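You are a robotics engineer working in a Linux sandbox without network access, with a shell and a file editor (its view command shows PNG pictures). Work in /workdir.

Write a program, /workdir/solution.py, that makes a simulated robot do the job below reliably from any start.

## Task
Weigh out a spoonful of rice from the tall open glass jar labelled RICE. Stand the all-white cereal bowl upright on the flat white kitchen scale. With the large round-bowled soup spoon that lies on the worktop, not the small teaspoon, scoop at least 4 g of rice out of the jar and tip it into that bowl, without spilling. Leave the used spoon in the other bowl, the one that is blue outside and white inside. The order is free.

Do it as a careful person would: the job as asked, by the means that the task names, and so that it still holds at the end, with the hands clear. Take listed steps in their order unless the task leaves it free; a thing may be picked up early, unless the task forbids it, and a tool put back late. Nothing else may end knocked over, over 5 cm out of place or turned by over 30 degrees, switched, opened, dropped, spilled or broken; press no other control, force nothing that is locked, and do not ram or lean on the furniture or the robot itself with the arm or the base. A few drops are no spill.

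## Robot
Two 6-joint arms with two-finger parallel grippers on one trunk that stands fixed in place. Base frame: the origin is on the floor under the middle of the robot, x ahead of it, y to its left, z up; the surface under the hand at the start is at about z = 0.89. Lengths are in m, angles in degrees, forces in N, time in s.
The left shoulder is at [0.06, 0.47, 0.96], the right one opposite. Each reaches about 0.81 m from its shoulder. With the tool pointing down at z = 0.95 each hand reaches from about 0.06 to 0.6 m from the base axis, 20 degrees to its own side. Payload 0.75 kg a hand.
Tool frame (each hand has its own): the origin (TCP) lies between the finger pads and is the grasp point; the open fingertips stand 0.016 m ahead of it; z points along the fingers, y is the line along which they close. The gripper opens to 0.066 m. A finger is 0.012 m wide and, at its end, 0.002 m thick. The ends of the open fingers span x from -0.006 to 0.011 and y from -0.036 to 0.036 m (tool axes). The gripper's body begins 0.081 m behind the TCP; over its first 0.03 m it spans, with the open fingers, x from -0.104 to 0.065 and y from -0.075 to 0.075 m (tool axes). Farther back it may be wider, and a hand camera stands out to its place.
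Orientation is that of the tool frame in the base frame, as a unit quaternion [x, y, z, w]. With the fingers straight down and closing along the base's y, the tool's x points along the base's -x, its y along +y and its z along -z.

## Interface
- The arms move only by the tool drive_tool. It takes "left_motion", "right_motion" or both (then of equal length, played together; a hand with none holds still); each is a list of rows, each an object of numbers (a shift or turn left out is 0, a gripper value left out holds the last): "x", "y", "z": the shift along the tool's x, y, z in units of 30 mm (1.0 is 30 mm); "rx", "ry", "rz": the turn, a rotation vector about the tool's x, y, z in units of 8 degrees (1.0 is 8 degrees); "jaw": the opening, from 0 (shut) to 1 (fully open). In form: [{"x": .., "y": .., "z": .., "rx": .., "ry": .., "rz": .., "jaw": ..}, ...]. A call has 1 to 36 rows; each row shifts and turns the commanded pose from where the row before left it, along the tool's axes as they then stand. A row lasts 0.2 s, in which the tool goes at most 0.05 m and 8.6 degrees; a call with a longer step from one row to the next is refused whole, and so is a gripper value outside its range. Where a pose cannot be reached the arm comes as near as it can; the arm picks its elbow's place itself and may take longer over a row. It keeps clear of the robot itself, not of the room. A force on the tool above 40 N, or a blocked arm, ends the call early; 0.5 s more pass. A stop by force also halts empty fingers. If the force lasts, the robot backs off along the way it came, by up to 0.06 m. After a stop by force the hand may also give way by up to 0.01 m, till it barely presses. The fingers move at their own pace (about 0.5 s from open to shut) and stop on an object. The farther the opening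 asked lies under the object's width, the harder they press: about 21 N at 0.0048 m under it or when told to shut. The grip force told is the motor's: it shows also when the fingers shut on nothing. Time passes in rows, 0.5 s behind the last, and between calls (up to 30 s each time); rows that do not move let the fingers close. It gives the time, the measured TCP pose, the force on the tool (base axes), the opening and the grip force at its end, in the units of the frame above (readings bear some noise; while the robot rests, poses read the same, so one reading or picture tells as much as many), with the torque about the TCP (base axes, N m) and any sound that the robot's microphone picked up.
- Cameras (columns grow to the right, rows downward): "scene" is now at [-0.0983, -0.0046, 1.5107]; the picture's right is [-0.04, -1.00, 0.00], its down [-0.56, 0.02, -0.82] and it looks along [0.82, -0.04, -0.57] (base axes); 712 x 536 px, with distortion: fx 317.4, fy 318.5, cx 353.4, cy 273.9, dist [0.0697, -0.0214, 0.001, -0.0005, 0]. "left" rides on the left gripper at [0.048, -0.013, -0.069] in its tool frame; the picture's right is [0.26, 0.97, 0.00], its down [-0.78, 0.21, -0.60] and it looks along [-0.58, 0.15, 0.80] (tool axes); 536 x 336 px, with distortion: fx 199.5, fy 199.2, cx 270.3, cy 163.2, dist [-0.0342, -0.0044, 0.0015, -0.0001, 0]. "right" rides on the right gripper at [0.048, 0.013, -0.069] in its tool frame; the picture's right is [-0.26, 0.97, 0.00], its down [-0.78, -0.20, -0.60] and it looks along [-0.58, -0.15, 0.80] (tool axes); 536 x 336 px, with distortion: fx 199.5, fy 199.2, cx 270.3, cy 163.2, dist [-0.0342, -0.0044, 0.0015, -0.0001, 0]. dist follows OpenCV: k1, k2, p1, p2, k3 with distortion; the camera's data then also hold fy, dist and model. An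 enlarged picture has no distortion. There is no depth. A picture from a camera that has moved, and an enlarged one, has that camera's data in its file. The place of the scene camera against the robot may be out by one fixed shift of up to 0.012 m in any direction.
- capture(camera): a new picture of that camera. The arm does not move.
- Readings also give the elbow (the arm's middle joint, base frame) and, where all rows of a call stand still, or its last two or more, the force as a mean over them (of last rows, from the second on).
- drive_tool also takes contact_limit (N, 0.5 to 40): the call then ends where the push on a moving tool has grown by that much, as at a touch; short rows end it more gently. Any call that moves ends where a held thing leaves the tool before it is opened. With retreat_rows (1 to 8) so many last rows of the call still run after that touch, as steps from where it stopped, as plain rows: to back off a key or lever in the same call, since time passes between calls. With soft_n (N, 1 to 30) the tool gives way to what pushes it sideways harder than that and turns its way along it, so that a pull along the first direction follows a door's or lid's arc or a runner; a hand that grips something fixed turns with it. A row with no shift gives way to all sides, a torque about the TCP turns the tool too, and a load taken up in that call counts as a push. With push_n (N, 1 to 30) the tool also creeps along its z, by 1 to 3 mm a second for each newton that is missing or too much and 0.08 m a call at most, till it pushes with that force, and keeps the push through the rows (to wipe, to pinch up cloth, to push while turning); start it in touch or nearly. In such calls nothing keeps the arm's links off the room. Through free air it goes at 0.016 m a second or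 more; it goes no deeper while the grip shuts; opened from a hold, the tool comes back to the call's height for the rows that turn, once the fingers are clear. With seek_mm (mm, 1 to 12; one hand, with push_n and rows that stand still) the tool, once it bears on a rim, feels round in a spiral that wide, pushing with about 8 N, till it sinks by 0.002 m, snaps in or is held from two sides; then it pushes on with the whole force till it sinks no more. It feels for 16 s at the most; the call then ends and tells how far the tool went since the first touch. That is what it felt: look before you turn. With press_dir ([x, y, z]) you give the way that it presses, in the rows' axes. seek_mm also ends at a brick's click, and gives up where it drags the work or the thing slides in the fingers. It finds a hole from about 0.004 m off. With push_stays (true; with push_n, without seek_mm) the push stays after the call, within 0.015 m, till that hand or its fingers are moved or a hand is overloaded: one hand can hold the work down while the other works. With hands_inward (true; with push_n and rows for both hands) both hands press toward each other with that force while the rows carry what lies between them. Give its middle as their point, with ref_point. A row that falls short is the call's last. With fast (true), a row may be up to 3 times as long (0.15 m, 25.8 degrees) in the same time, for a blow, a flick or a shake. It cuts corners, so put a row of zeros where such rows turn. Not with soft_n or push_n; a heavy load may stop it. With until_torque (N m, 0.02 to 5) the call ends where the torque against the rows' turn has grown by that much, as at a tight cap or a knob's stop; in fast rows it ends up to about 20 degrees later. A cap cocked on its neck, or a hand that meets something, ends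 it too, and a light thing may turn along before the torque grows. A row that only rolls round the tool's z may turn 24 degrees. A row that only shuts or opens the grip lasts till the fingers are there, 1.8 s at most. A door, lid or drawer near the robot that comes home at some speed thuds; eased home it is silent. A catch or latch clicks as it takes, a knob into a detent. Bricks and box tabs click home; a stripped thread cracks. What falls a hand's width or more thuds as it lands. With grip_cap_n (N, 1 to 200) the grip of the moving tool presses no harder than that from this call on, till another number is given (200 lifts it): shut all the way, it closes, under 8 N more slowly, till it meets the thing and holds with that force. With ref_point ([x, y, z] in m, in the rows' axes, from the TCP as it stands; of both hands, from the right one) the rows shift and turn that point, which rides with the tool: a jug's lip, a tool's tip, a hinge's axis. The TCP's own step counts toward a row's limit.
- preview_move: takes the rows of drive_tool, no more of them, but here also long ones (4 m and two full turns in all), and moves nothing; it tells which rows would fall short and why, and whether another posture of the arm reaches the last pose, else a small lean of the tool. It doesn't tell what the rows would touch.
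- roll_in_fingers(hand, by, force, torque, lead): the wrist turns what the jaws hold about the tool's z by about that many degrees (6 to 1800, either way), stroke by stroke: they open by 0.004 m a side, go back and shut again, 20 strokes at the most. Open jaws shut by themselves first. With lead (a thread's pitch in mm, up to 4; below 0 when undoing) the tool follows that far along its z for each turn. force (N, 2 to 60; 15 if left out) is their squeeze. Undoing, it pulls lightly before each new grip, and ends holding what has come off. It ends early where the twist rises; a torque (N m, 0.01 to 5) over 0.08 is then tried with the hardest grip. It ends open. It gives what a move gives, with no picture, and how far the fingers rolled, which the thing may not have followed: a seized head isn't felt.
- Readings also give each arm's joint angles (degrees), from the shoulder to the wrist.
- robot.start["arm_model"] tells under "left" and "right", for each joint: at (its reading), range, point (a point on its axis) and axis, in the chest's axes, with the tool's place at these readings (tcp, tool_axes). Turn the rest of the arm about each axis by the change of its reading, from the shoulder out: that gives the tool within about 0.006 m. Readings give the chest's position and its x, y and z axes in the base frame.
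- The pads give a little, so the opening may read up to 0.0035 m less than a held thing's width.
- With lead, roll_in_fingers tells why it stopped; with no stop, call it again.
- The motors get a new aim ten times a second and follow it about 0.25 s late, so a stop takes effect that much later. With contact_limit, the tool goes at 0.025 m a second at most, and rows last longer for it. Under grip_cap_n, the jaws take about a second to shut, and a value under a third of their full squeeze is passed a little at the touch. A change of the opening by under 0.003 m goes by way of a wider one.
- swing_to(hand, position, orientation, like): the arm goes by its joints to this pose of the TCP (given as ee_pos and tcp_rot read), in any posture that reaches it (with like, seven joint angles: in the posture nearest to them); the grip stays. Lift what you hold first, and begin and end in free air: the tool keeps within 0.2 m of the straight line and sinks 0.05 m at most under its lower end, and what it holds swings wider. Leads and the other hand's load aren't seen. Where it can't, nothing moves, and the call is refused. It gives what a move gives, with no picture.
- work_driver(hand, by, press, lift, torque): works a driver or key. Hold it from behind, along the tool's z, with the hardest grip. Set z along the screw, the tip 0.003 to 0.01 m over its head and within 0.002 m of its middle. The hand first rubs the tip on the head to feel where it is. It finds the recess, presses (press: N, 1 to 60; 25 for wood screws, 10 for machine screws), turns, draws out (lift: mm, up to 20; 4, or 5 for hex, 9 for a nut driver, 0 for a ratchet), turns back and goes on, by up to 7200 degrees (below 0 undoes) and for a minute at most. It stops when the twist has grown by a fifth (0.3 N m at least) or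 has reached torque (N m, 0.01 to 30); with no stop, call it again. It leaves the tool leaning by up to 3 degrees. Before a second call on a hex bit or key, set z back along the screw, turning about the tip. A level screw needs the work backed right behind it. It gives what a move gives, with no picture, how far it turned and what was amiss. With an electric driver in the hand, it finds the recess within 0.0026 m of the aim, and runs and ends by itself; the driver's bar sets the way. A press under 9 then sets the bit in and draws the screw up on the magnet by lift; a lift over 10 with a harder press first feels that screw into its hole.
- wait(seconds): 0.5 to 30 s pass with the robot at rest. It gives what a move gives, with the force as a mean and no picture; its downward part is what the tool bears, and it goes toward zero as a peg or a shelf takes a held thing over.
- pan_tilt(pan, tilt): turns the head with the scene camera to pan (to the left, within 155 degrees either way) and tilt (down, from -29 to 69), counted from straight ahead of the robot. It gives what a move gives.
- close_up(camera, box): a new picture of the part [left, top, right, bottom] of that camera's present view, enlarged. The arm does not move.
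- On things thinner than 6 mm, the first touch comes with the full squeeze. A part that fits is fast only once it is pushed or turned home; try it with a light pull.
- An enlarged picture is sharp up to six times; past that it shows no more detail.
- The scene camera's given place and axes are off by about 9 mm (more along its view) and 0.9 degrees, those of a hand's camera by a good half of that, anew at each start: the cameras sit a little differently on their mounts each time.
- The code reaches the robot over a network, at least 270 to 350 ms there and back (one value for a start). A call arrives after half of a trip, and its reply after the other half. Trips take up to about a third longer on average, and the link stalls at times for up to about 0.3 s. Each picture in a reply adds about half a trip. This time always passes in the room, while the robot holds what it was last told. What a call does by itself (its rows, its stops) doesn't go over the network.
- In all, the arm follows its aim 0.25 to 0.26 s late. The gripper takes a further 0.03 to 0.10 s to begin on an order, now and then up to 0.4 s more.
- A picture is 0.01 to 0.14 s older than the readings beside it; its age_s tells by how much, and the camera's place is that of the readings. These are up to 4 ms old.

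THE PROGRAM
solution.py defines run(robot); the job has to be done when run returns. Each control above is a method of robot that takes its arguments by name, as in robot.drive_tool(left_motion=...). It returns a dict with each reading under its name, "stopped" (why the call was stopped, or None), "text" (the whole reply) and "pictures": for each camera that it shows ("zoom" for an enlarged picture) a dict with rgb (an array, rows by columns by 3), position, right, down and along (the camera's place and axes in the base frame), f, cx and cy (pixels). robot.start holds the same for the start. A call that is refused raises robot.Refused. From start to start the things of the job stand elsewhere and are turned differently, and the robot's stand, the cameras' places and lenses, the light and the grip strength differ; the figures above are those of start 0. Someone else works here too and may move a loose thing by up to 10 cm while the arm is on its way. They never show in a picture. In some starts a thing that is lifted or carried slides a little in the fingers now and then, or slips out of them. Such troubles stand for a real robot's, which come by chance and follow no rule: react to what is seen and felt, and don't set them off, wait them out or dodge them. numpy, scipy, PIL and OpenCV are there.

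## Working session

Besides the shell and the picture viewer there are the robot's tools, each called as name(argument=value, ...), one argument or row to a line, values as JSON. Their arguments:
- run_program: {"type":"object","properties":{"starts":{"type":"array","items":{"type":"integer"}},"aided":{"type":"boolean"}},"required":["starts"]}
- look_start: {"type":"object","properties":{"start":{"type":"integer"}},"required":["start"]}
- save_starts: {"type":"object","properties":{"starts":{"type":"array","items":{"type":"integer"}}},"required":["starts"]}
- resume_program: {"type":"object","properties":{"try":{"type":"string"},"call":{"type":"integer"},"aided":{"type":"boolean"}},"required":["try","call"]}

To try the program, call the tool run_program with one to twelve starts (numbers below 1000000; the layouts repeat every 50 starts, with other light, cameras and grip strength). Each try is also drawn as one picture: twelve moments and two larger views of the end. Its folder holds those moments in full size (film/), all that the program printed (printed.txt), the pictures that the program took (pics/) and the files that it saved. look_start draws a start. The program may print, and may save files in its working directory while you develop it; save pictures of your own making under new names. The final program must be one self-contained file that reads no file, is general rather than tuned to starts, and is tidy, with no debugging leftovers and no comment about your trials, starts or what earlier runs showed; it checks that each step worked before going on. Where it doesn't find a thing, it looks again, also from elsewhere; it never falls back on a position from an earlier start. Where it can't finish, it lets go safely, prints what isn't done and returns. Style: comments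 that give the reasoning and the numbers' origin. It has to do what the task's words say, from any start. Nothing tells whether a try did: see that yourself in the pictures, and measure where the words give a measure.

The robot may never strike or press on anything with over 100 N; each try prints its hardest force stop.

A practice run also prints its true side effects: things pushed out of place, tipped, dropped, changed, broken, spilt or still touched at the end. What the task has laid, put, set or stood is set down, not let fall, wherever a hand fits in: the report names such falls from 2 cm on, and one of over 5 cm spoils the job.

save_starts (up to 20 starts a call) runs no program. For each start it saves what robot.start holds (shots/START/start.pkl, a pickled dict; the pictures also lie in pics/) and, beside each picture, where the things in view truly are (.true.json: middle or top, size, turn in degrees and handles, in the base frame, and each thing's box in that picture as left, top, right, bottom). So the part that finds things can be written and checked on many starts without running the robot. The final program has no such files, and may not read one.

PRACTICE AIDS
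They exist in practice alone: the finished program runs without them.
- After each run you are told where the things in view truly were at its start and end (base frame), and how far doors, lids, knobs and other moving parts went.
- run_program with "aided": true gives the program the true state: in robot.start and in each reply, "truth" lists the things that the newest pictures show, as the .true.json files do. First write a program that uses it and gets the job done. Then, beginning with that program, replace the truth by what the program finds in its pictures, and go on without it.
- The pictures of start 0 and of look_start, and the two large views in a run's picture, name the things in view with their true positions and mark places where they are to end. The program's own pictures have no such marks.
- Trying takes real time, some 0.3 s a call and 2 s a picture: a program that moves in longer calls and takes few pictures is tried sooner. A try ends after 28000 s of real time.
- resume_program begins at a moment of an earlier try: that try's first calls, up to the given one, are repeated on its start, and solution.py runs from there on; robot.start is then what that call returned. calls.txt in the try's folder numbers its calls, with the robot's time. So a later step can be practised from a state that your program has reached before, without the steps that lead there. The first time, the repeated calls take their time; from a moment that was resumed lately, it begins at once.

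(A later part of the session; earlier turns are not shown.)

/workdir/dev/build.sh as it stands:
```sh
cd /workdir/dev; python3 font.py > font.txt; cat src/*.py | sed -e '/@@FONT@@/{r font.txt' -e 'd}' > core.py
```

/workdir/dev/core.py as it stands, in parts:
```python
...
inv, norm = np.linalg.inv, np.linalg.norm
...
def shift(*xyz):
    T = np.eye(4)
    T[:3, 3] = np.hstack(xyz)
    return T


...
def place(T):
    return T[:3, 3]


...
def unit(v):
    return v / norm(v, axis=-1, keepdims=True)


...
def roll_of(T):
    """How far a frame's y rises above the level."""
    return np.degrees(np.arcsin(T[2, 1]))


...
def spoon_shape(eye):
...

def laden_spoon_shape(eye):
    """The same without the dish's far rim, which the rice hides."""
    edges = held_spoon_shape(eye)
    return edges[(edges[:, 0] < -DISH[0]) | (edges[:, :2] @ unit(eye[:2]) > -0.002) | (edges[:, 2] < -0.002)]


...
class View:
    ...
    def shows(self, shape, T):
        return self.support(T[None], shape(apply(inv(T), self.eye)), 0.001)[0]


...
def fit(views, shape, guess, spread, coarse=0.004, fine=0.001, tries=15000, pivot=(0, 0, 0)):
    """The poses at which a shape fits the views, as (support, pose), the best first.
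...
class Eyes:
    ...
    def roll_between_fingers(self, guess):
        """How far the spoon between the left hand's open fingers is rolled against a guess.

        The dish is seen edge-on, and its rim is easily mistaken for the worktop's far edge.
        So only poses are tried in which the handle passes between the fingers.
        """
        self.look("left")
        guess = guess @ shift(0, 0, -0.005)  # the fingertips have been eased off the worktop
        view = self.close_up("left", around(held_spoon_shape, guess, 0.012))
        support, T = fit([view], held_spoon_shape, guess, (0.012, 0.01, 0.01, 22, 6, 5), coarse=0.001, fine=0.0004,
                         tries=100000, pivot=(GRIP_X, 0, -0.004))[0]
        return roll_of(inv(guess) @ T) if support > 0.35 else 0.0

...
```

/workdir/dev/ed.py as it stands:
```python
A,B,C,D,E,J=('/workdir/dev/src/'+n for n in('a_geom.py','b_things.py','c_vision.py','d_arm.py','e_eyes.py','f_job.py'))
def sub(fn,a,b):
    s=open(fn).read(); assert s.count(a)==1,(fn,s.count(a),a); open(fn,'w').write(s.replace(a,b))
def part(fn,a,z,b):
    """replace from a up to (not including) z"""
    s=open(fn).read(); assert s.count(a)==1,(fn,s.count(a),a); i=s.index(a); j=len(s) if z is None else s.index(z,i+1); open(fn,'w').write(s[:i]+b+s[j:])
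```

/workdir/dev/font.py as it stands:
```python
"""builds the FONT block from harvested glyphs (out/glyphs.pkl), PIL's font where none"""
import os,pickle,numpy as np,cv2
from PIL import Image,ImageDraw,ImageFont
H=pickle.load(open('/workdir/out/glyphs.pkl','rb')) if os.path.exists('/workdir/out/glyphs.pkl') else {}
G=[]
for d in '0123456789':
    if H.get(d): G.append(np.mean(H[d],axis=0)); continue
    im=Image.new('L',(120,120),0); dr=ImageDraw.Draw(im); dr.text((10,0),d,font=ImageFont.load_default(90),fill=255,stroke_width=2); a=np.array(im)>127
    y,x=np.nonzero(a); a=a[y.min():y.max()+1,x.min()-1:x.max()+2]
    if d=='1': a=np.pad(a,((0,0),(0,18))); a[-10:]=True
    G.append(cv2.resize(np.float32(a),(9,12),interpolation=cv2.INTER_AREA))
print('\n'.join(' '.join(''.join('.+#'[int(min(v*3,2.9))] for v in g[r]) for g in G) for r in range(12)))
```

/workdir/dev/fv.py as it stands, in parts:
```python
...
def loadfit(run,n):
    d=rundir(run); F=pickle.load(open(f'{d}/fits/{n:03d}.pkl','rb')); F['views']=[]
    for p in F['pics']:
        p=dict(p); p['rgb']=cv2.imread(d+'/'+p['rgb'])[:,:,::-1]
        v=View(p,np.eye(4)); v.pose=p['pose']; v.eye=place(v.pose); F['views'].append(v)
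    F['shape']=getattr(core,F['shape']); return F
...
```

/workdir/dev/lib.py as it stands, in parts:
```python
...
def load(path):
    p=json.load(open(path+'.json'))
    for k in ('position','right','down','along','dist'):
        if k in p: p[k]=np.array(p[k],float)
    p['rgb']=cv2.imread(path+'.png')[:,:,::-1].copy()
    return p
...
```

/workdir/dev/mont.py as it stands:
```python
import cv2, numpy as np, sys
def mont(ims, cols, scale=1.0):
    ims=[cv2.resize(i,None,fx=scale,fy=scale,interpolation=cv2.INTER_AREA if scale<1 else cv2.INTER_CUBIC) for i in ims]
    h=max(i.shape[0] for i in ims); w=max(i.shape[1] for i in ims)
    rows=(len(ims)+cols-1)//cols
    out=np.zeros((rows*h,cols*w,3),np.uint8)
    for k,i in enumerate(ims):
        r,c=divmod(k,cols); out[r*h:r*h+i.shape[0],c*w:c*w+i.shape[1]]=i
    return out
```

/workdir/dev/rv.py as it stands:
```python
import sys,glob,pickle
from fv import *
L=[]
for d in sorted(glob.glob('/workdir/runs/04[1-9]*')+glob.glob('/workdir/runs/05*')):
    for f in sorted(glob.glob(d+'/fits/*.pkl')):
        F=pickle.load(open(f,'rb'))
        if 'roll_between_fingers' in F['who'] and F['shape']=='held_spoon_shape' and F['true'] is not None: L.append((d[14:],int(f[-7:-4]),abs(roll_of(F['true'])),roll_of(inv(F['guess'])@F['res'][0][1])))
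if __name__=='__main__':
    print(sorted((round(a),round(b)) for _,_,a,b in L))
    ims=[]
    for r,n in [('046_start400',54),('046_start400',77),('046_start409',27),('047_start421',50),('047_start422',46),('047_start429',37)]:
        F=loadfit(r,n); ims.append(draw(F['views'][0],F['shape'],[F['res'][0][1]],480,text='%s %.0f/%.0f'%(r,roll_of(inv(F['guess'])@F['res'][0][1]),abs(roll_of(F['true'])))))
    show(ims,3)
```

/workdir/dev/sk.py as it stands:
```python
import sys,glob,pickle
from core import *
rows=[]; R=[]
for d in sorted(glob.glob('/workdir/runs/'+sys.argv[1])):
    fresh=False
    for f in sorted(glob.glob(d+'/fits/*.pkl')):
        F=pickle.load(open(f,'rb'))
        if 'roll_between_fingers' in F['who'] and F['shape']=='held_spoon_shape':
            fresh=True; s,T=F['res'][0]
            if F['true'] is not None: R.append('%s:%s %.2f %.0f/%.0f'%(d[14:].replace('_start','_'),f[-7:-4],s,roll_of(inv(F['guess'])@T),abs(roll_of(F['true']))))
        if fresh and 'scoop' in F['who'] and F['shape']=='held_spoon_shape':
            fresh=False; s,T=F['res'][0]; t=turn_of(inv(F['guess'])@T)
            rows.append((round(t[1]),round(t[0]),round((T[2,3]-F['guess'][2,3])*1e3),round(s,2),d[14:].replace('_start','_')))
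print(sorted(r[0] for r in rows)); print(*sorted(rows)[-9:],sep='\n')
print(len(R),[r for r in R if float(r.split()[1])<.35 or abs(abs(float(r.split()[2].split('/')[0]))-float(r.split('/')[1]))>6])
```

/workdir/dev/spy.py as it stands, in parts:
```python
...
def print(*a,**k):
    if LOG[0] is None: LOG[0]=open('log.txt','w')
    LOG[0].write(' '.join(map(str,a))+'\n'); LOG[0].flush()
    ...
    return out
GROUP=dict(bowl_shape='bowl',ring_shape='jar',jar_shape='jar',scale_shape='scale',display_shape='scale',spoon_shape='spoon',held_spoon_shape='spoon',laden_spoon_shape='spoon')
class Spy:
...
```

View /workdir/out/a.png

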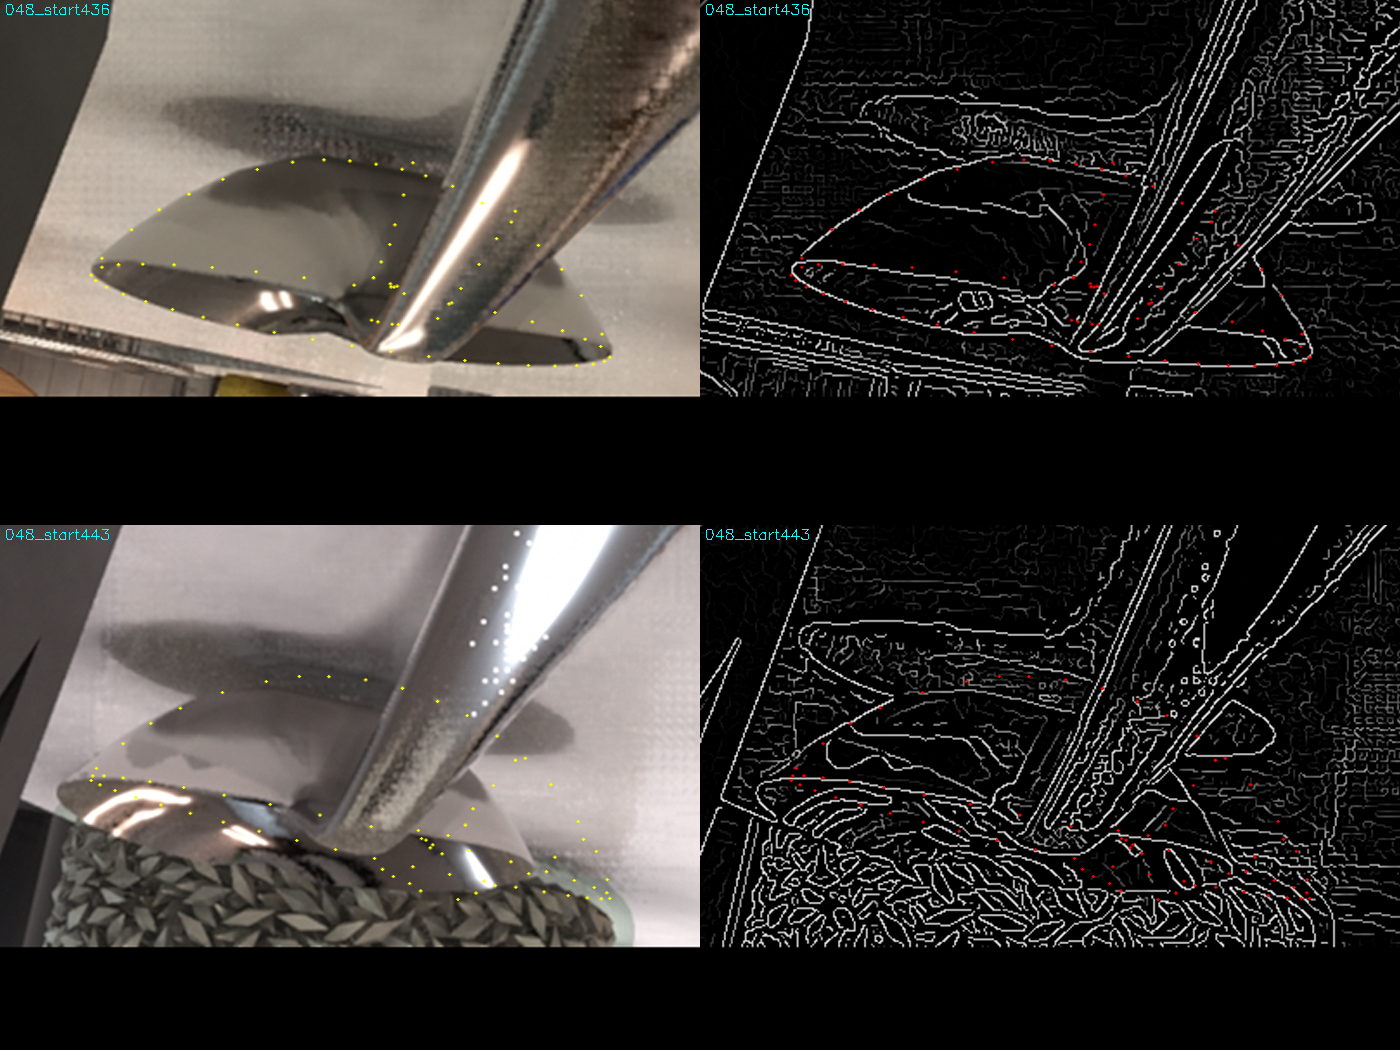

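```bash
cd /workdir/dev; cat > rv5.py <<'E'
from rv import *
from multiprocessing import Pool
np.set_printoptions(precision=0,suppress=True,linewidth=200)
cv2.setNumThreads(1)
def sides(y0,x0,x1):
    def f(eye):
        e=spoon_shape(eye); return e[(np.abs(e[:,1])>y0)|((e[:,0]>x0)&(e[:,0]<x1))]
    return f
V=[(held_spoon_shape,0.001,0.0004),(sides(.008,-.1,-.06),0.001,0.0004),(sides(.008,-.09,-.065),0.001,0.0004),(sides(.011,-.09,-.065),0.001,0.0004),(sides(.008,0,0),0.001,0.0004),(sides(.011,-.09,-.065),0.0006,0.00025),(sides(.011,0,0),0.0006,0.00025)]
if len(sys.argv)>1: V=eval(sys.argv[1])
def one(a):
    r,n,tr,me=a
    F=loadfit(r,n)
    if 'pivot' in F['kw']: g=F['guess']
    else:
        W=pickle.load(open(f'/workdir/runs/{r}/fits/{n-1:03d}.pkl','rb'))
        if 'roll_between_fingers' not in W['who']: return None
        g=W['guess']@shift(0,0,-0.005)
    out=[]
    for shape,c,fi in V:
        s,T=fit(F['views'],shape,g,(0.014,0.01,0.01,22,6,5),coarse=c,fine=fi,tries=100000,pivot=(GRIP_X,0,-0.004))[0]
        out.append((s,roll_of(inv(g)@T),inv(g)@T))
    return r,n,tr,me,out
if __name__=='__main__':
    R=[x for x in Pool(2).map(one,L) if x]
    for r,n,tr,me,out in R:
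        if np.ptp([o[1] for o in out])>6: print(r,n,'%3.0f %3.0f'%(tr,me),' | '.join('%.2f %3.0f%s'%(s,ro,'*' if abs(abs(ro)-tr)>7.5 else ' ') for s,ro,_ in out))
    print(len(R),[int(sum(abs(abs(x[4][k][1])-x[2])>7.5 for x in R)) for k in range(len(V))])
    print([np.percentile([x[4][k][0] for x in R],(0,10,50)).round(2).tolist() for k in range(len(V))])
E
time python3 rv5.py
```

```text
041_start221 58   0  -4 0.53  -5  | 0.57  -6  | 0.58 -11* | 0.60 -11* | 0.71  -9* | 0.54 -11* | 0.64  -7 
041_start250 31  13 -12 0.55 -12  | 0.71 -12  | 0.69 -12  | 0.70 -12  | 0.69   3* | 0.64 -12  | 0.66   3*
042_start250 150   0   5 0.57   2  | 0.69   3  | 0.70   2  | 0.73   3  | 0.71   8* | 0.68   0  | 0.70   6 
042_start315 57   4  -7 0.47  -5  | 0.70   0  | 0.70   0  | 0.73   0  | 0.75   2  | 0.68  -2  | 0.76  -2 
042_start350 103   0   2 0.62   1  | 0.64   1  | 0.67   4  | 0.72   3  | 0.77   3  | 0.60  -4  | 0.70   1 
042_start350 146   4   3 0.53   4  | 0.63   9  | 0.71   4  | 0.74   3  | 0.75   2  | 0.63   1  | 0.76   4 
043_start250 31   4   3 0.57   3  | 0.65  10  | 0.67  10  | 0.70   2  | 0.74   2  | 0.63   1  | 0.66   2 
045_start2013 27   4   2 0.51   4  | 0.56   7  | 0.60   7  | 0.59 -16* | 0.62  10  | 0.52   2  | 0.60   3 
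046_start400 54  13  -0 0.55 -13  | 0.70 -13  | 0.68 -13  | 0.68 -13  | 0.64  -1* | 0.64 -13  | 0.62   1*
046_start400 77  17   3 0.50  16  | 0.65  18  | 0.66  19  | 0.69  18  | 0.66  15  | 0.62  15  | 0.71   1*
046_start401 54  13  -3 0.60 -16  | 0.63 -16  | 0.65 -16  | 0.68 -16  | 0.59   1* | 0.64 -16  | 0.57 -17 
046_start412 33  13  -3 0.60 -14  | 0.65 -14  | 0.68 -14  | 0.79 -14  | 0.58  -4* | 0.72 -14  | 0.71 -14 
047_start421 50  17  -6 0.52  -6* | 0.50  12  | 0.53  12  | 0.52  11  | 0.65 -11  | 0.47  11  | 0.60 -12 
047_start424 31   0  -4 0.55  -5  | 0.69  -2  | 0.67  -1  | 0.72  -1  | 0.59  -9* | 0.65  -2  | 0.59  -2 
047_start427 27   4   1 0.59   3  | 0.60   6  | 0.64   7  | 0.65   1  | 0.71   0  | 0.59   1  | 0.68   1 
047_start429 37   0   8 0.50  -1  | 0.63  -1  | 0.64  -1  | 0.70  -1  | 0.68  -1  | 0.60   6  | 0.68  -1 
047_start430 27   4  -1 0.52  -7  | 0.61  -7  | 0.63  -7  | 0.70  -0  | 0.54  -1  | 0.62  -6  | 0.58  -0 
048_start435 44   0  -2 0.65  -2  | 0.62  -5  | 0.64  -5  | 0.68  -5  | 0.59   8* | 0.60  -2  | 0.59  -1 
048_start437 68  13 -14 0.49 -14  | 0.55 -14  | 0.55 -14  | 0.56 -13  | 0.51 -15  | 0.49 -15  | 0.50 -21*
048_start440 45   0  -1 0.52  -1  | 0.63  -1  | 0.63  -1  | 0.71  -1  | 0.53 -12* | 0.66  -1  | 0.66  -1 
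048_start443 35   0  15 0.49  15* | 0.63  16* | 0.59  16* | 0.63  15* | 0.65  -1  | 0.58   5  | 0.62  -1 
048_start443 57  13  -7 0.54  -7  | 0.56 -18  | 0.56  14  | 0.62  -6  | 0.60   1* | 0.55  -9  | 0.63 -13 
048_start444 31  17  17 0.43  13  | 0.46  21  | 0.47  11  | 0.49  15  | 0.58   0* | 0.51  14  | 0.51  -6*
048_start444 55  13 -16 0.59 -16  | 0.62 -16  | 0.57 -15  | 0.56 -20  | 0.55 -13  | 0.51 -21* | 0.54 -12 
048_start472 45   0 -14 0.53 -14* | 0.65  -4  | 0.62  -4  | 0.67  -4  | 0.54  -2  | 0.63  -4  | 0.60  -4 
70 [4, 1, 3, 3, 11, 2, 5]
[[0.42, 0.5, 0.56], [0.46, 0.58, 0.65], [0.47, 0.6, 0.68], [0.49, 0.63, 0.72], [0.51, 0.59, 0.68], [0.47, 0.55, 0.65], [0.5, 0.59, 0.69]]
real	1m12.485s
user	2m10.512s
sys	0m1.476s
```

```bash
cd /workdir/dev; time python3 rv5.py "[(sides(.008,-.1,-.06),0.001,0.0004),(sides(.011,-.1,-.06),0.001,0.0004),(sides(.011,-.1,-.06),0.0008,0.0003),(sides(.01,-.1,-.06),0.0008,0.00025),(sides(.013,-.1,-.065),0.0008,0.0003)]"
```

```text
041_start211 27   0   0 0.73  -0  | 0.76  -0  | 0.68  -0  | 0.66  -0  | 0.67  -6 
041_start221 58   0  -4 0.58   5  | 0.59 -11* | 0.53   5  | 0.51   4  | 0.54   4 
042_start250 150   0   5 0.69   3  | 0.71   6  | 0.71   6  | 0.65   0  | 0.74   2 
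042_start350 40   4   0 0.67   1  | 0.70   0  | 0.66  10  | 0.61   0  | 0.62   3 
042_start350 103   0   2 0.65   3  | 0.66   1  | 0.62   6  | 0.58   5  | 0.65  -0 
042_start350 209   0   0 0.61   1  | 0.67   2  | 0.61   5  | 0.56   8* | 0.63   5 
043_start250 31   4   3 0.66  10  | 0.67   7  | 0.61   7  | 0.59   1  | 0.66   2 
045_start2013 27   4   2 0.56   8  | 0.60 -17* | 0.56   3  | 0.49 -17* | 0.54   3 
046_start409 27  17   3 0.63  10  | 0.59  16  | 0.54  10  | 0.58  10  | 0.55 -11 
046_start409 50  17   5 0.61  11  | 0.62  16  | 0.57  10  | 0.58  10  | 0.59 -10 
046_start409 71  17   5 0.55  10  | 0.63  16  | 0.53  16  | 0.53  16  | 0.54  11 
046_start409 94   0  -5 0.62  -7  | 0.66  -7  | 0.67  -7  | 0.57  -7  | 0.58  -0 
047_start421 50  17  -6 0.49  11  | 0.50  11  | 0.43   8* | 0.45  12  | 0.43  -4*
047_start422 46  17   6 0.66  13  | 0.68  14  | 0.67  16  | 0.60  16  | 0.61  21 
047_start429 37   0   8 0.62  -1  | 0.66  -1  | 0.65   6  | 0.59  -2  | 0.65   6 
047_start430 27   4  -1 0.61  -7  | 0.66  -7  | 0.63  -6  | 0.58   0  | 0.63  -0 
048_start443 57  13  -7 0.56 -18  | 0.60  11  | 0.57 -20  | 0.56   9  | 0.57  10 
048_start444 31  17  17 0.47  22  | 0.49  20  | 0.54  10  | 0.51  14  | 0.58  10 
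70 [1, 3, 3, 4, 5]
[[0.47, 0.59, 0.66], [0.49, 0.6, 0.69], [0.43, 0.56, 0.65], [0.45, 0.54, 0.61], [0.43, 0.58, 0.67]]
real	0m51.921s
user	1m37.698s
sys	0m0.506s
```

```bash
cd /workdir/dev; cat > e_.py <<'E'
from ed import *
sub(B,'''def laden_spoon_shape(eye):''','''def laden_spoon_shape(eye):''')
s=open(B).read().rstrip('\n')+'''


def end_on_spoon_shape(eye):
    """What shows clearly from behind the handle: the dish's two sides, and the handle where the fingers are."""
    edges = spoon_shape(eye)
    return edges[(np.abs(edges[:, 1]) > 0.008) | (np.abs(edges[:, 0] + 0.08) < 0.02)]


'''
open(B,'w').write(s)
sub(E,'''        support, T = fit([view], held_spoon_shape, guess, (0.012, 0.01, 0.01, 22, 6, 5), coarse''','''        support, T = fit([view], end_on_spoon_shape, guess, (0.014, 0.01, 0.01, 22, 6, 5), coarse''')
sub(E,"if support > 0.35 else 0.0","if support > 0.45 else 0.0")
E
python3 e_.py; sh build.sh; grep -B12 -A3 "out of the left" /workdir/runs/048_start443/log.txt | cut -c1-230 | sed 's/carry_on\///'; grep -B9 -m1 "missed its grip" /workdir/runs/048_start437/log.txt | head -3| cut -c1-230;  grep -B3 -m1 "no longer" /workdir/runs/048_start442/log.txt | cut -c1-250; for s in 440 472; do grep -B4 -m1 "no longer" /workdir/runs/048_start$s/log.txt | cut -c1-250; done
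```

```text
  [160] t=260 weigh_out_rice/scoop/glide/drive left [ 330.2  154.4 1112.8] q[ 51.  18.  55.  -3. 113.  -2.] F[-12.   13.9 -11.3] gap 7.2  
F62 weigh_out_rice/scoop/see_hold/spoon_at ring_shape ['scene', 'right'] sup 0.81 at [ 375.5  110.1 1032.5] moved [-0.2  0.3  0. ] err [ 4.5 -5.9  0. ] rot [0. 0.] 0.1s
F63 weigh_out_rice/scoop/see_hold/spoon_at held_spoon_shape ['scene', 'right'] sup 0.76 0.76 at [ 368.6  116.3 1040.7] moved [0.6 0.3 3.3] err [ 5.  -6.7 -0.3] rot [-3.9 -1.  -0.3] 0.3s
  [163] t=269 weigh_out_rice/scoop/glide/drive left [ 314.6  176.3 1103.6] q[ 53. -15. 104.  -8.  58.   3.] F[ 7.9 -9.6  5.3] gap 7.2  
  [164] t=271 weigh_out_rice/scoop/glide/drive left [ 311.4  176.4 1144.7] q[ 53. -18. 100.  -8.  60.   4.] F[ 2.  -1.8 -8.5] gap 7.2  
F64 weigh_out_rice/scoop/see_laden_dish/spoon_at ring_shape ['scene', 'right'] sup 0.93 at [ 375.8  110.  1032.5] moved [ 0.3 -0.1  0. ] err [ 4.8 -6.   0. ] rot [0. 0.] 0.1s
F65 weigh_out_rice/scoop/see_laden_dish/spoon_at laden_spoon_shape ['scene', 'right'] sup 0.81 0.81 0.80 0.78 at [ 374.8  109.4 1123.9] moved [1.  0.7 0.6] err [ 5.3 -6.7  0.5] rot [-2.1 -2.9 -3.2] 0.3s
F66 weigh_out_rice/scoop/see_laden_dish/spoon_at laden_spoon_shape ['scene', 'right'] sup 0.68 0.67 0.66 0.64 at [ 373.9  113.  1122.8] moved [ 7.4 -3.3 30.1] err [ 4.5 -3.1 -0.6] rot [2.  9.  9.3] 0.3s
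  [167] t=276 weigh_out_rice/pour/carry/glide/drive left [ 313.6    1.4 1122.2] q[ 73.  20.  60. -32.  78.  45.] F[-3.7 18.3 -9.7] gap 7.2  
F67 weigh_out_rice/pour/see_laden_dish/spoon_at bowl_shape ['scene', 'right'] sup 0.72 at [439.3 -70.1 969. ] moved [ 1.1 -0.2  0. ] err [ 5.3 -5.1  0. ] rot [0. 0.] 0.1s
F68 weigh_out_rice/pour/see_laden_dish/spoon_at laden_spoon_shape ['scene', 'right'] sup 0.45 0.43 0.42 0.42 at [ 391.4   -1.5 1090.2] moved [ -7.3  33.  -12.1] err [  0.6  29.8 -13.6] rot [13.3  0.9  6.3] 0.3s
F69 weigh_out_rice/pour/see_laden_dish/spoon_at laden_spoon_shape ['scene', 'right'] sup 0.43 0.40 0.39 0.38 at [ 402.3  -41.2 1072.2] moved [ 12.7 -11.5   0.7] err [ 11.5  -9.9 -31.6] rot [10.1 33.2 -2.6] 0.3s
>> Looking again: a move is out of the left arm's reach.
  [170] t=281 rise/drive left [ 306.3    2.6 1149.1] q[ 74.  21.  53. -32.  84.  43.] F[ -4.6  18.5 -11.9] gap 7.2  
  [171] t=283 survey/park/travel/swing right [ 274.1 -601.9 1191.2] q[-42. -25.  91.  14. 100. -38.] F[ 3.3 -0.5 -7.3] gap 65.5  
  [172] t=292 survey/park/carry/glide/drive left [ 341.   384.4 1179.5] q[ 33. -29. 102. -25.  79.  33.] F[ 7.2 -6.9  7.4] gap 7.2  
F25 take_spoon/turn_spoon/pinch_spoon spoon_shape ['left'] sup 0.69 0.69 0.68 0.65 at [388.9 275.1 899.8] moved [-1.6 -0.  -3.7] err [-9.6  1.9 -3.7] rot [-5.6 -2.9 -3.9] 0.3s
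  [52] t=77 take_spoon/turn_spoon/pinch_spoon/glide/drive left [467.4 280.  933.8] q[  25.   21.   86.   -0.   73. -152.] F[ 4.1 -1.   6.3] gap 39.9  
  [53] t=78 take_spoon/turn_spoon/pinch_spoon/reach/glide/drive left [462.8 276.8 917.7] q[  26.   21.   88.    0.   70. -151.] F[ 3.7 -2.3  7. ] gap 39.9  
CL front 0.257 [[588, 610], [603, 595], [603, 610], [588, 625], [618, 595], [603, 625]] minx 0.588
  [50] t=76 take_spoon/turn_spoon/pinch_spoon/travel/swing left [373.7 316.4 960.3] q[ 26.   2. 106.  -0.  73. 118.] F[13.  -6.7  0.1] gap 65.8  
F25 take_spoon/turn_spoon/pinch_spoon spoon_shape ['left'] sup 0.18 0.18 0.17 0.17 at [397.2 395.9 917.5] moved [24.7  1.3 14. ] err [-40.5  71.1  13.2] rot [ 9.2 -6.4  3.4] 0.3s
>> Looking again: the spoon is no longer where it was.
  [29] t=42 stand_bowl_on_scale/travel/swing right [ 407.9 -326.9 1024.6] q[ 22.  -8. 107.   0.  63. -90.] F[1.  0.9 6.6] gap 66.2  
F18 stand_bowl_on_scale/steer bowl_shape ['right'] sup 0.75 0.68 0.52 0.50 at [ 458.7 -290.4  945.8] moved [-30.7   0.9  -5.2] err [-2.3  2.6 -5.2] rot [ 1.6 -0.6] 0.6s
  [31] t=45 stand_bowl_on_scale/reach/glide/drive right [ 390.7 -316.6  974.2] q[ 24.  -7. 116.   1.  54. -89.] F[ 2.2 -0.8 10. ] gap 45.8  
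F19 stand_bowl_on_scale/steer bowl_shape ['right'] sup 0.45 0.40 0.38 0.29 at [ 378.4 -267.2  945.5] moved [-80.3  23.2  -0.3] err [-2.6  1.8 -5.5] rot [ 2.  -3.4] 0.7s
>> Looking again: the white bowl is no longer where it was.
  [29] t=40 stand_bowl_on_scale/travel/swing right [ 282.9 -338.2 1019.9] q[ 31. -29. 127.   0.  66. -90.] F[8.7 4.  4.8] gap 66.3  
F18 stand_bowl_on_scale/steer bowl_shape ['right'] sup 0.59 0.57 0.50 0.42 at [ 369.6 -256.7  950.1] moved [12.6 35.3 -0.9] err [ 1.6 11.3 -0.9] rot [-5.3  4.6] 0.7s
  [31] t=44 stand_bowl_on_scale/reach/glide/drive right [ 303.9 -290.8  971.6] q[ 43. -19. 130. -13.  52. -73.] F[ 1.3 -1.   6.2] gap 46.0  
F19 stand_bowl_on_scale/steer bowl_shape ['right'] sup 0.41 0.41 0.40 0.29 at [ 369.2 -294.5  944.1] moved [ -0.4 -37.8  -6.1] err [ 5.2 30.5 -6.9] rot [-12.5   4.4] 0.8s
>> Looking again: the white bowl is no longer where it was.
```

```bash
cd /workdir/dev; cat > ld.py <<'E'
from fv import *
np.set_printoptions(precision=0,suppress=True,linewidth=200)
rows=[]
for d in sorted(glob.glob('/workdir/runs/'+sys.argv[1])):
    fs=sorted(glob.glob(d+'/fits/*.pkl')); prev=None
    for f in fs:
        F=pickle.load(open(f,'rb'))
        if F['shape']=='laden_spoon_shape' and prev is not None and prev['shape']=='laden_spoon_shape':
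            n=int(f[-7:-4]); k=int(F['res'][0][0]>prev['res'][0][0]+.1); G=loadfit(d[14:],n-1+k); s,T=G['res'][0]
            if G['true'] is not None:
                sh=[v.shows(laden_spoon_shape,T) for v in G['views']]
                rows.append((round(s,2),'pour' if 'pour' in F['who'] else 'jar',k,'%.2f %.2f'%tuple(sh),'err %.0f'%(norm(place(T)-place(G['true']))*1e3),'moved %.0f'%(norm(place(T)-place(prev['guess']))*1e3),d[14:],n-1+k))
        prev=F
rows.sort(); print(len(rows)); print(*rows[:16],sep='\n'); print([r for r in rows[16:] if int(r[4][4:])>17 or int(r[5][6:])>14 or r[2]])
E
python3 ld.py '04*'; python3 fv.py 048_start443 "[68]" 2 600 x
```

```text
144
(0.32, 'pour', 0, '0.16 0.48', 'err 37', 'moved 35', '042_start300', 61)
(0.37, 'pour', 0, '0.26 0.46', 'err 7', 'moved 14', '041_start250', 42)
(0.38, 'pour', 0, '0.20 0.56', 'err 28', 'moved 22', '041_start211', 38)
(0.38, 'pour', 0, '0.24 0.50', 'err 12', 'moved 16', '048_start437', 79)
(0.38, 'pour', 0, '0.25 0.50', 'err 16', 'moved 7', '048_start431', 37)
(0.38, 'pour', 0, '0.29 0.47', 'err 17', 'moved 5', '041_start203', 38)
(0.39, 'pour', 0, '0.16 0.58', 'err 5', 'moved 6', '041_start235', 38)
(0.39, 'pour', 0, '0.21 0.58', 'err 7', 'moved 4', '047_start424', 42)
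(0.39, 'pour', 0, '0.25 0.51', 'err 8', 'moved 10', '047_start425', 38)
(0.4, 'pour', 0, '0.18 0.62', 'err 6', 'moved 5', '048_start432', 46)
(0.4, 'pour', 0, '0.25 0.55', 'err 6', 'moved 6', '048_start438', 37)
(0.41, 'pour', 0, '0.21 0.62', 'err 40', 'moved 31', '046_start404', 56)
(0.41, 'pour', 0, '0.23 0.56', 'err 19', 'moved 19', '041_start224', 38)
(0.41, 'pour', 0, '0.26 0.55', 'err 11', 'moved 11', '048_start435', 55)
(0.41, 'pour', 0, '0.32 0.51', 'err 10', 'moved 2', '048_start440', 56)
(0.42, 'pour', 0, '0.19 0.67', 'err 41', 'moved 37', '047_start427', 38)
[(0.42, 'pour', 0, '0.24 0.60', 'err 20', 'moved 24', '047_start417', 38), (0.45, 'pour', 0, '0.22 0.69', 'err 12', 'moved 26', '048_start436', 66), (0.45, 'pour', 0, '0.30 0.59', 'err 33', 'moved 36', '048_start443', 68), (0.47, 'pour', 0, '0.37 0.57', 'err 38', 'moved 31', '046_start408', 38), (0.49, 'pour', 0, '0.19 0.79', 'err 5', 'moved 20', '047_start421', 105), (0.52, 'pour', 0, '0.44 0.57', 'err 18', 'moved 23', '046_start401', 65), (0.53, 'pour', 0, '0.55 0.51', 'err 7', 'moved 32', '048_start443', 86), (0.54, 'pour', 0, '0.50 0.57', 'err 14', 'moved 21', '042_start250', 174), (0.56, 'pour', 0, '0.57 0.52', 'err 8', 'moved 16', '047_start428', 63), (0.56, 'pour', 0, '0.64 0.48', 'err 3', 'moved 16', '046_start400', 88), (0.57, 'pour', 0, '0.48 0.67', 'err 16', 'moved 15', '041_start221', 69), (0.79, 'jar', 0, '0.88 0.67', 'err 22', 'moved 3', '046_start404', 53), (0.84, 'jar', 1, '0.88 0.78', 'err 2', 'moved 20', '047_start422', 55)]
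```

View /workdir/out/a.png

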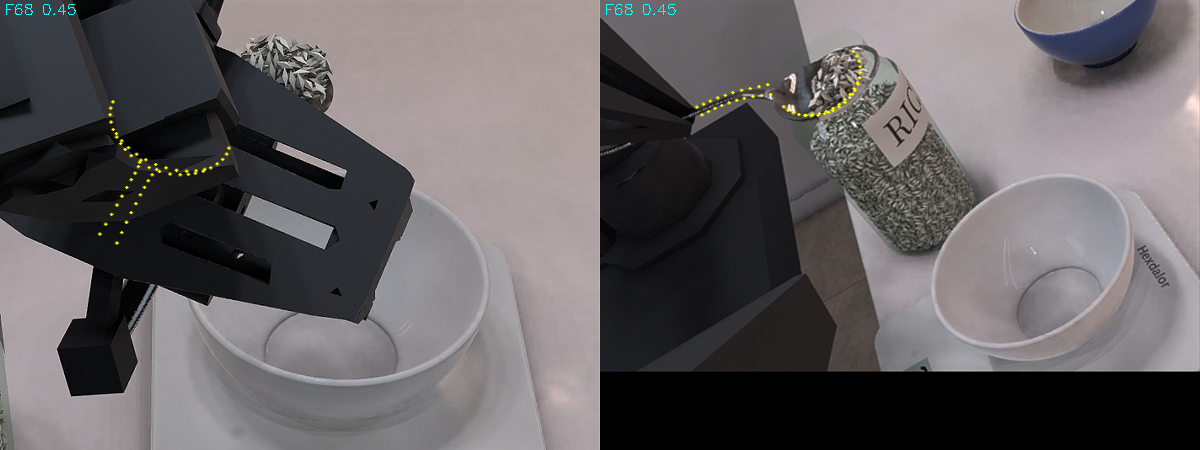

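```bash
cd /workdir/dev; cat > ld.py <<'E'
from fv import *
from multiprocessing import Pool
np.set_printoptions(precision=0,suppress=True,linewidth=200)
def one(d):
    rows=[]; fs=sorted(glob.glob(d+'/fits/*.pkl')); A=[pickle.load(open(f,'rb')) for f in fs]
    for i,F in enumerate(A[:-1]):
        if 'spoon_at' in F['who'] and F['shape'] in('bowl_shape',) and 'spoon' in A[i+1]['shape'] and 'spoon_at' in A[i+1]['who']:
            k=0
            if A[i+1]['shape']=='laden_spoon_shape' and i+2<len(A) and A[i+2]['shape']=='laden_spoon_shape': k=int(A[i+2]['res'][0][0]>A[i+1]['res'][0][0]+.1)
            G=loadfit(d[14:],i+2+k); s,T=G['res'][0]
            if G['true'] is None or F['true'] is None: continue
            true=place(G['true'])+place(F['res'][0][1])-place(F['true'])
            sh=[v.shows(G['shape'],T) for v in G['views']]; v=G['views'][int(np.argmax(sh))]
            ray=unit(place(T)-v.eye); P=place(T)+ray*((place(G['guess'])-place(T))@ray)
            rows.append(('pour' if 'pour' in F['who'] else 'lay',round(float(min(sh)),2),'%.2f %.2f'%tuple(sh),'guess %.0f fit %.0f ray %.0f'%tuple(norm(p-true)*1e3 for p in (place(A[i+1]['guess']),place(T),P)),d[14:]))
    return rows
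if __name__=='__main__':
    rows=sorted(sum(Pool(2).map(one,sorted(glob.glob('/workdir/runs/'+sys.argv[1]))),[]))
    for k in('lay','pour'):
        R=[r for r in rows if r[0]==k]; print(k,len(R)); print(*[r[2:] for r in R if r[1]<.46],sep='\n')
        E=np.array([[float(x) for x in r[3].split()[1::2]] for r in R if r[1]>=.46]); print('rest',np.percentile(E,(50,90,100),axis=0).T)
E
python3 ld.py '04*'
```

```text
lay 51
('0.58 0.37', 'guess 26 fit 9 ray 9', '047_start429')
('0.77 0.41', 'guess 16 fit 4 ray 7', '047_start428')
rest [[ 9. 18. 54.]
 [ 2.  4.  6.]
 [ 5. 13. 38.]]
pour 72
('0.14 0.73', 'guess 14 fit 8 ray 7', '048_start444')
('0.16 0.48', 'guess 6 fit 36 ray 6', '042_start300')
('0.16 0.58', 'guess 2 fit 5 ray 3', '041_start235')
('0.18 0.62', 'guess 6 fit 7 ray 4', '048_start432')
('0.18 0.67', 'guess 6 fit 2 ray 3', '042_start250')
('0.19 0.67', 'guess 5 fit 38 ray 5', '047_start427')
('0.19 0.79', 'guess 17 fit 3 ray 16', '047_start421')
('0.20 0.56', 'guess 4 fit 24 ray 5', '041_start211')
('0.21 0.58', 'guess 5 fit 9 ray 5', '047_start424')
('0.21 0.62', 'guess 16 fit 19 ray 8', '046_start404')
('0.22 0.66', 'guess 10 fit 10 ray 10', '047_start419')
('0.22 0.69', 'guess 11 fit 17 ray 8', '048_start436')
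('0.23 0.56', 'guess 10 fit 12 ray 10', '041_start224')
('0.23 0.58', 'guess 6 fit 7 ray 1', '046_start411')
('0.23 0.68', 'guess 10 fit 2 ray 6', '041_start250')
('0.24 0.50', 'guess 15 fit 1 ray 8', '048_start437')
('0.24 0.60', 'guess 12 fit 19 ray 3', '047_start417')
('0.25 0.50', 'guess 6 fit 5 ray 3', '048_start431')
('0.25 0.51', 'guess 7 fit 8 ray 9', '047_start425')
('0.25 0.55', 'guess 4 fit 3 ray 3', '048_start438')
('0.25 0.58', 'guess 5 fit 10 ray 5', '046_start415')
('0.25 0.63', 'guess 10 fit 9 ray 7', '041_start250')
('0.26 0.46', 'guess 9 fit 7 ray 8', '041_start250')
('0.26 0.55', 'guess 2 fit 9 ray 4', '048_start435')
('0.29 0.47', 'guess 2 fit 4 ray 2', '041_start203')
('0.30 0.59', 'guess 4 fit 38 ray 3', '048_start443')
('0.32 0.51', 'guess 2 fit 0 ray 1', '048_start440')
('0.32 0.56', 'guess 6 fit 3 ray 2', '048_start434')
('0.37 0.57', 'guess 12 fit 41 ray 39', '046_start408')
('0.38 0.43', 'guess 6 fit 2 ray 5', '048_start442')
('0.75 0.41', 'guess 6 fit 3 ray 4', '046_start412')
('0.64 0.42', 'guess 5 fit 1 ray 3', '047_start416')
('0.44 0.57', 'guess 14 fit 23 ray 5', '046_start401')
('0.44 0.58', 'guess 8 fit 2 ray 3', '042_start315')
('0.44 0.62', 'guess 9 fit 6 ray 6', '041_start250')
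rest [[ 6. 13. 32.]
 [ 2.  5. 13.]
 [ 4. 10. 16.]]
```

```bash
cd /workdir/dev; sed "s/in('bowl_shape',)/in('ring_shape',)/; s/'pour' if 'pour' in F\['who'\] else 'lay'/'pour' if 'see_laden_dish' in F['who'] else 'lay'/; s/r\[1\]<.46/r[1]<.52/" ld.py > ld2.py; python3 ld2.py '04*'
```

```text
lay 243

rest [[ 5. 12. 40.]
 [ 1.  2.  6.]
 [ 2.  7. 26.]]
pour 72
('0.76 0.45', 'guess 2 fit 1 ray 2', '048_start431')
('0.72 0.48', 'guess 4 fit 2 ray 3', '048_start435')
('0.93 0.48', 'guess 9 fit 3 ray 3', '047_start417')
('0.76 0.50', 'guess 2 fit 2 ray 2', '046_start415')
('0.81 0.51', 'guess 2 fit 1 ray 2', '048_start437')
rest [[ 3.  7. 20.]
 [ 2.  3.  4.]
 [ 3.  4.  7.]]
```

```bash
cd /workdir/dev; cat > e_.py <<'E'
from ed import *
part(E,'''        if (name, shape) == ("jar", held_spoon_shape)''','''    def roll_between''','''        # One camera alone doesn't tell its distance. Where rice is at stake, each has to show it well.
        both = name == "blue bowl" or min(view.shows(shape, T) for view in views) > 0.45
        return T if support > 0.4 and both else None

''')
E
python3 e_.py; sh build.sh; sed -i "s/laden_spoon_shape='spoon'/laden_spoon_shape='spoon',end_on_spoon_shape='spoon'/" spy.py; sed -i "s/F\['who'\] and F\['shape'\]=='held_spoon_shape':\$/F['who'] and F['shape'] in('held_spoon_shape','end_on_spoon_shape'):/" sk.py; sed -i "s/F\['shape'\]=='held_spoon_shape'/F['shape'] in('held_spoon_shape','end_on_spoon_shape')/" rv.py; python3 -c "import core"
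```

```text
(no output)
```

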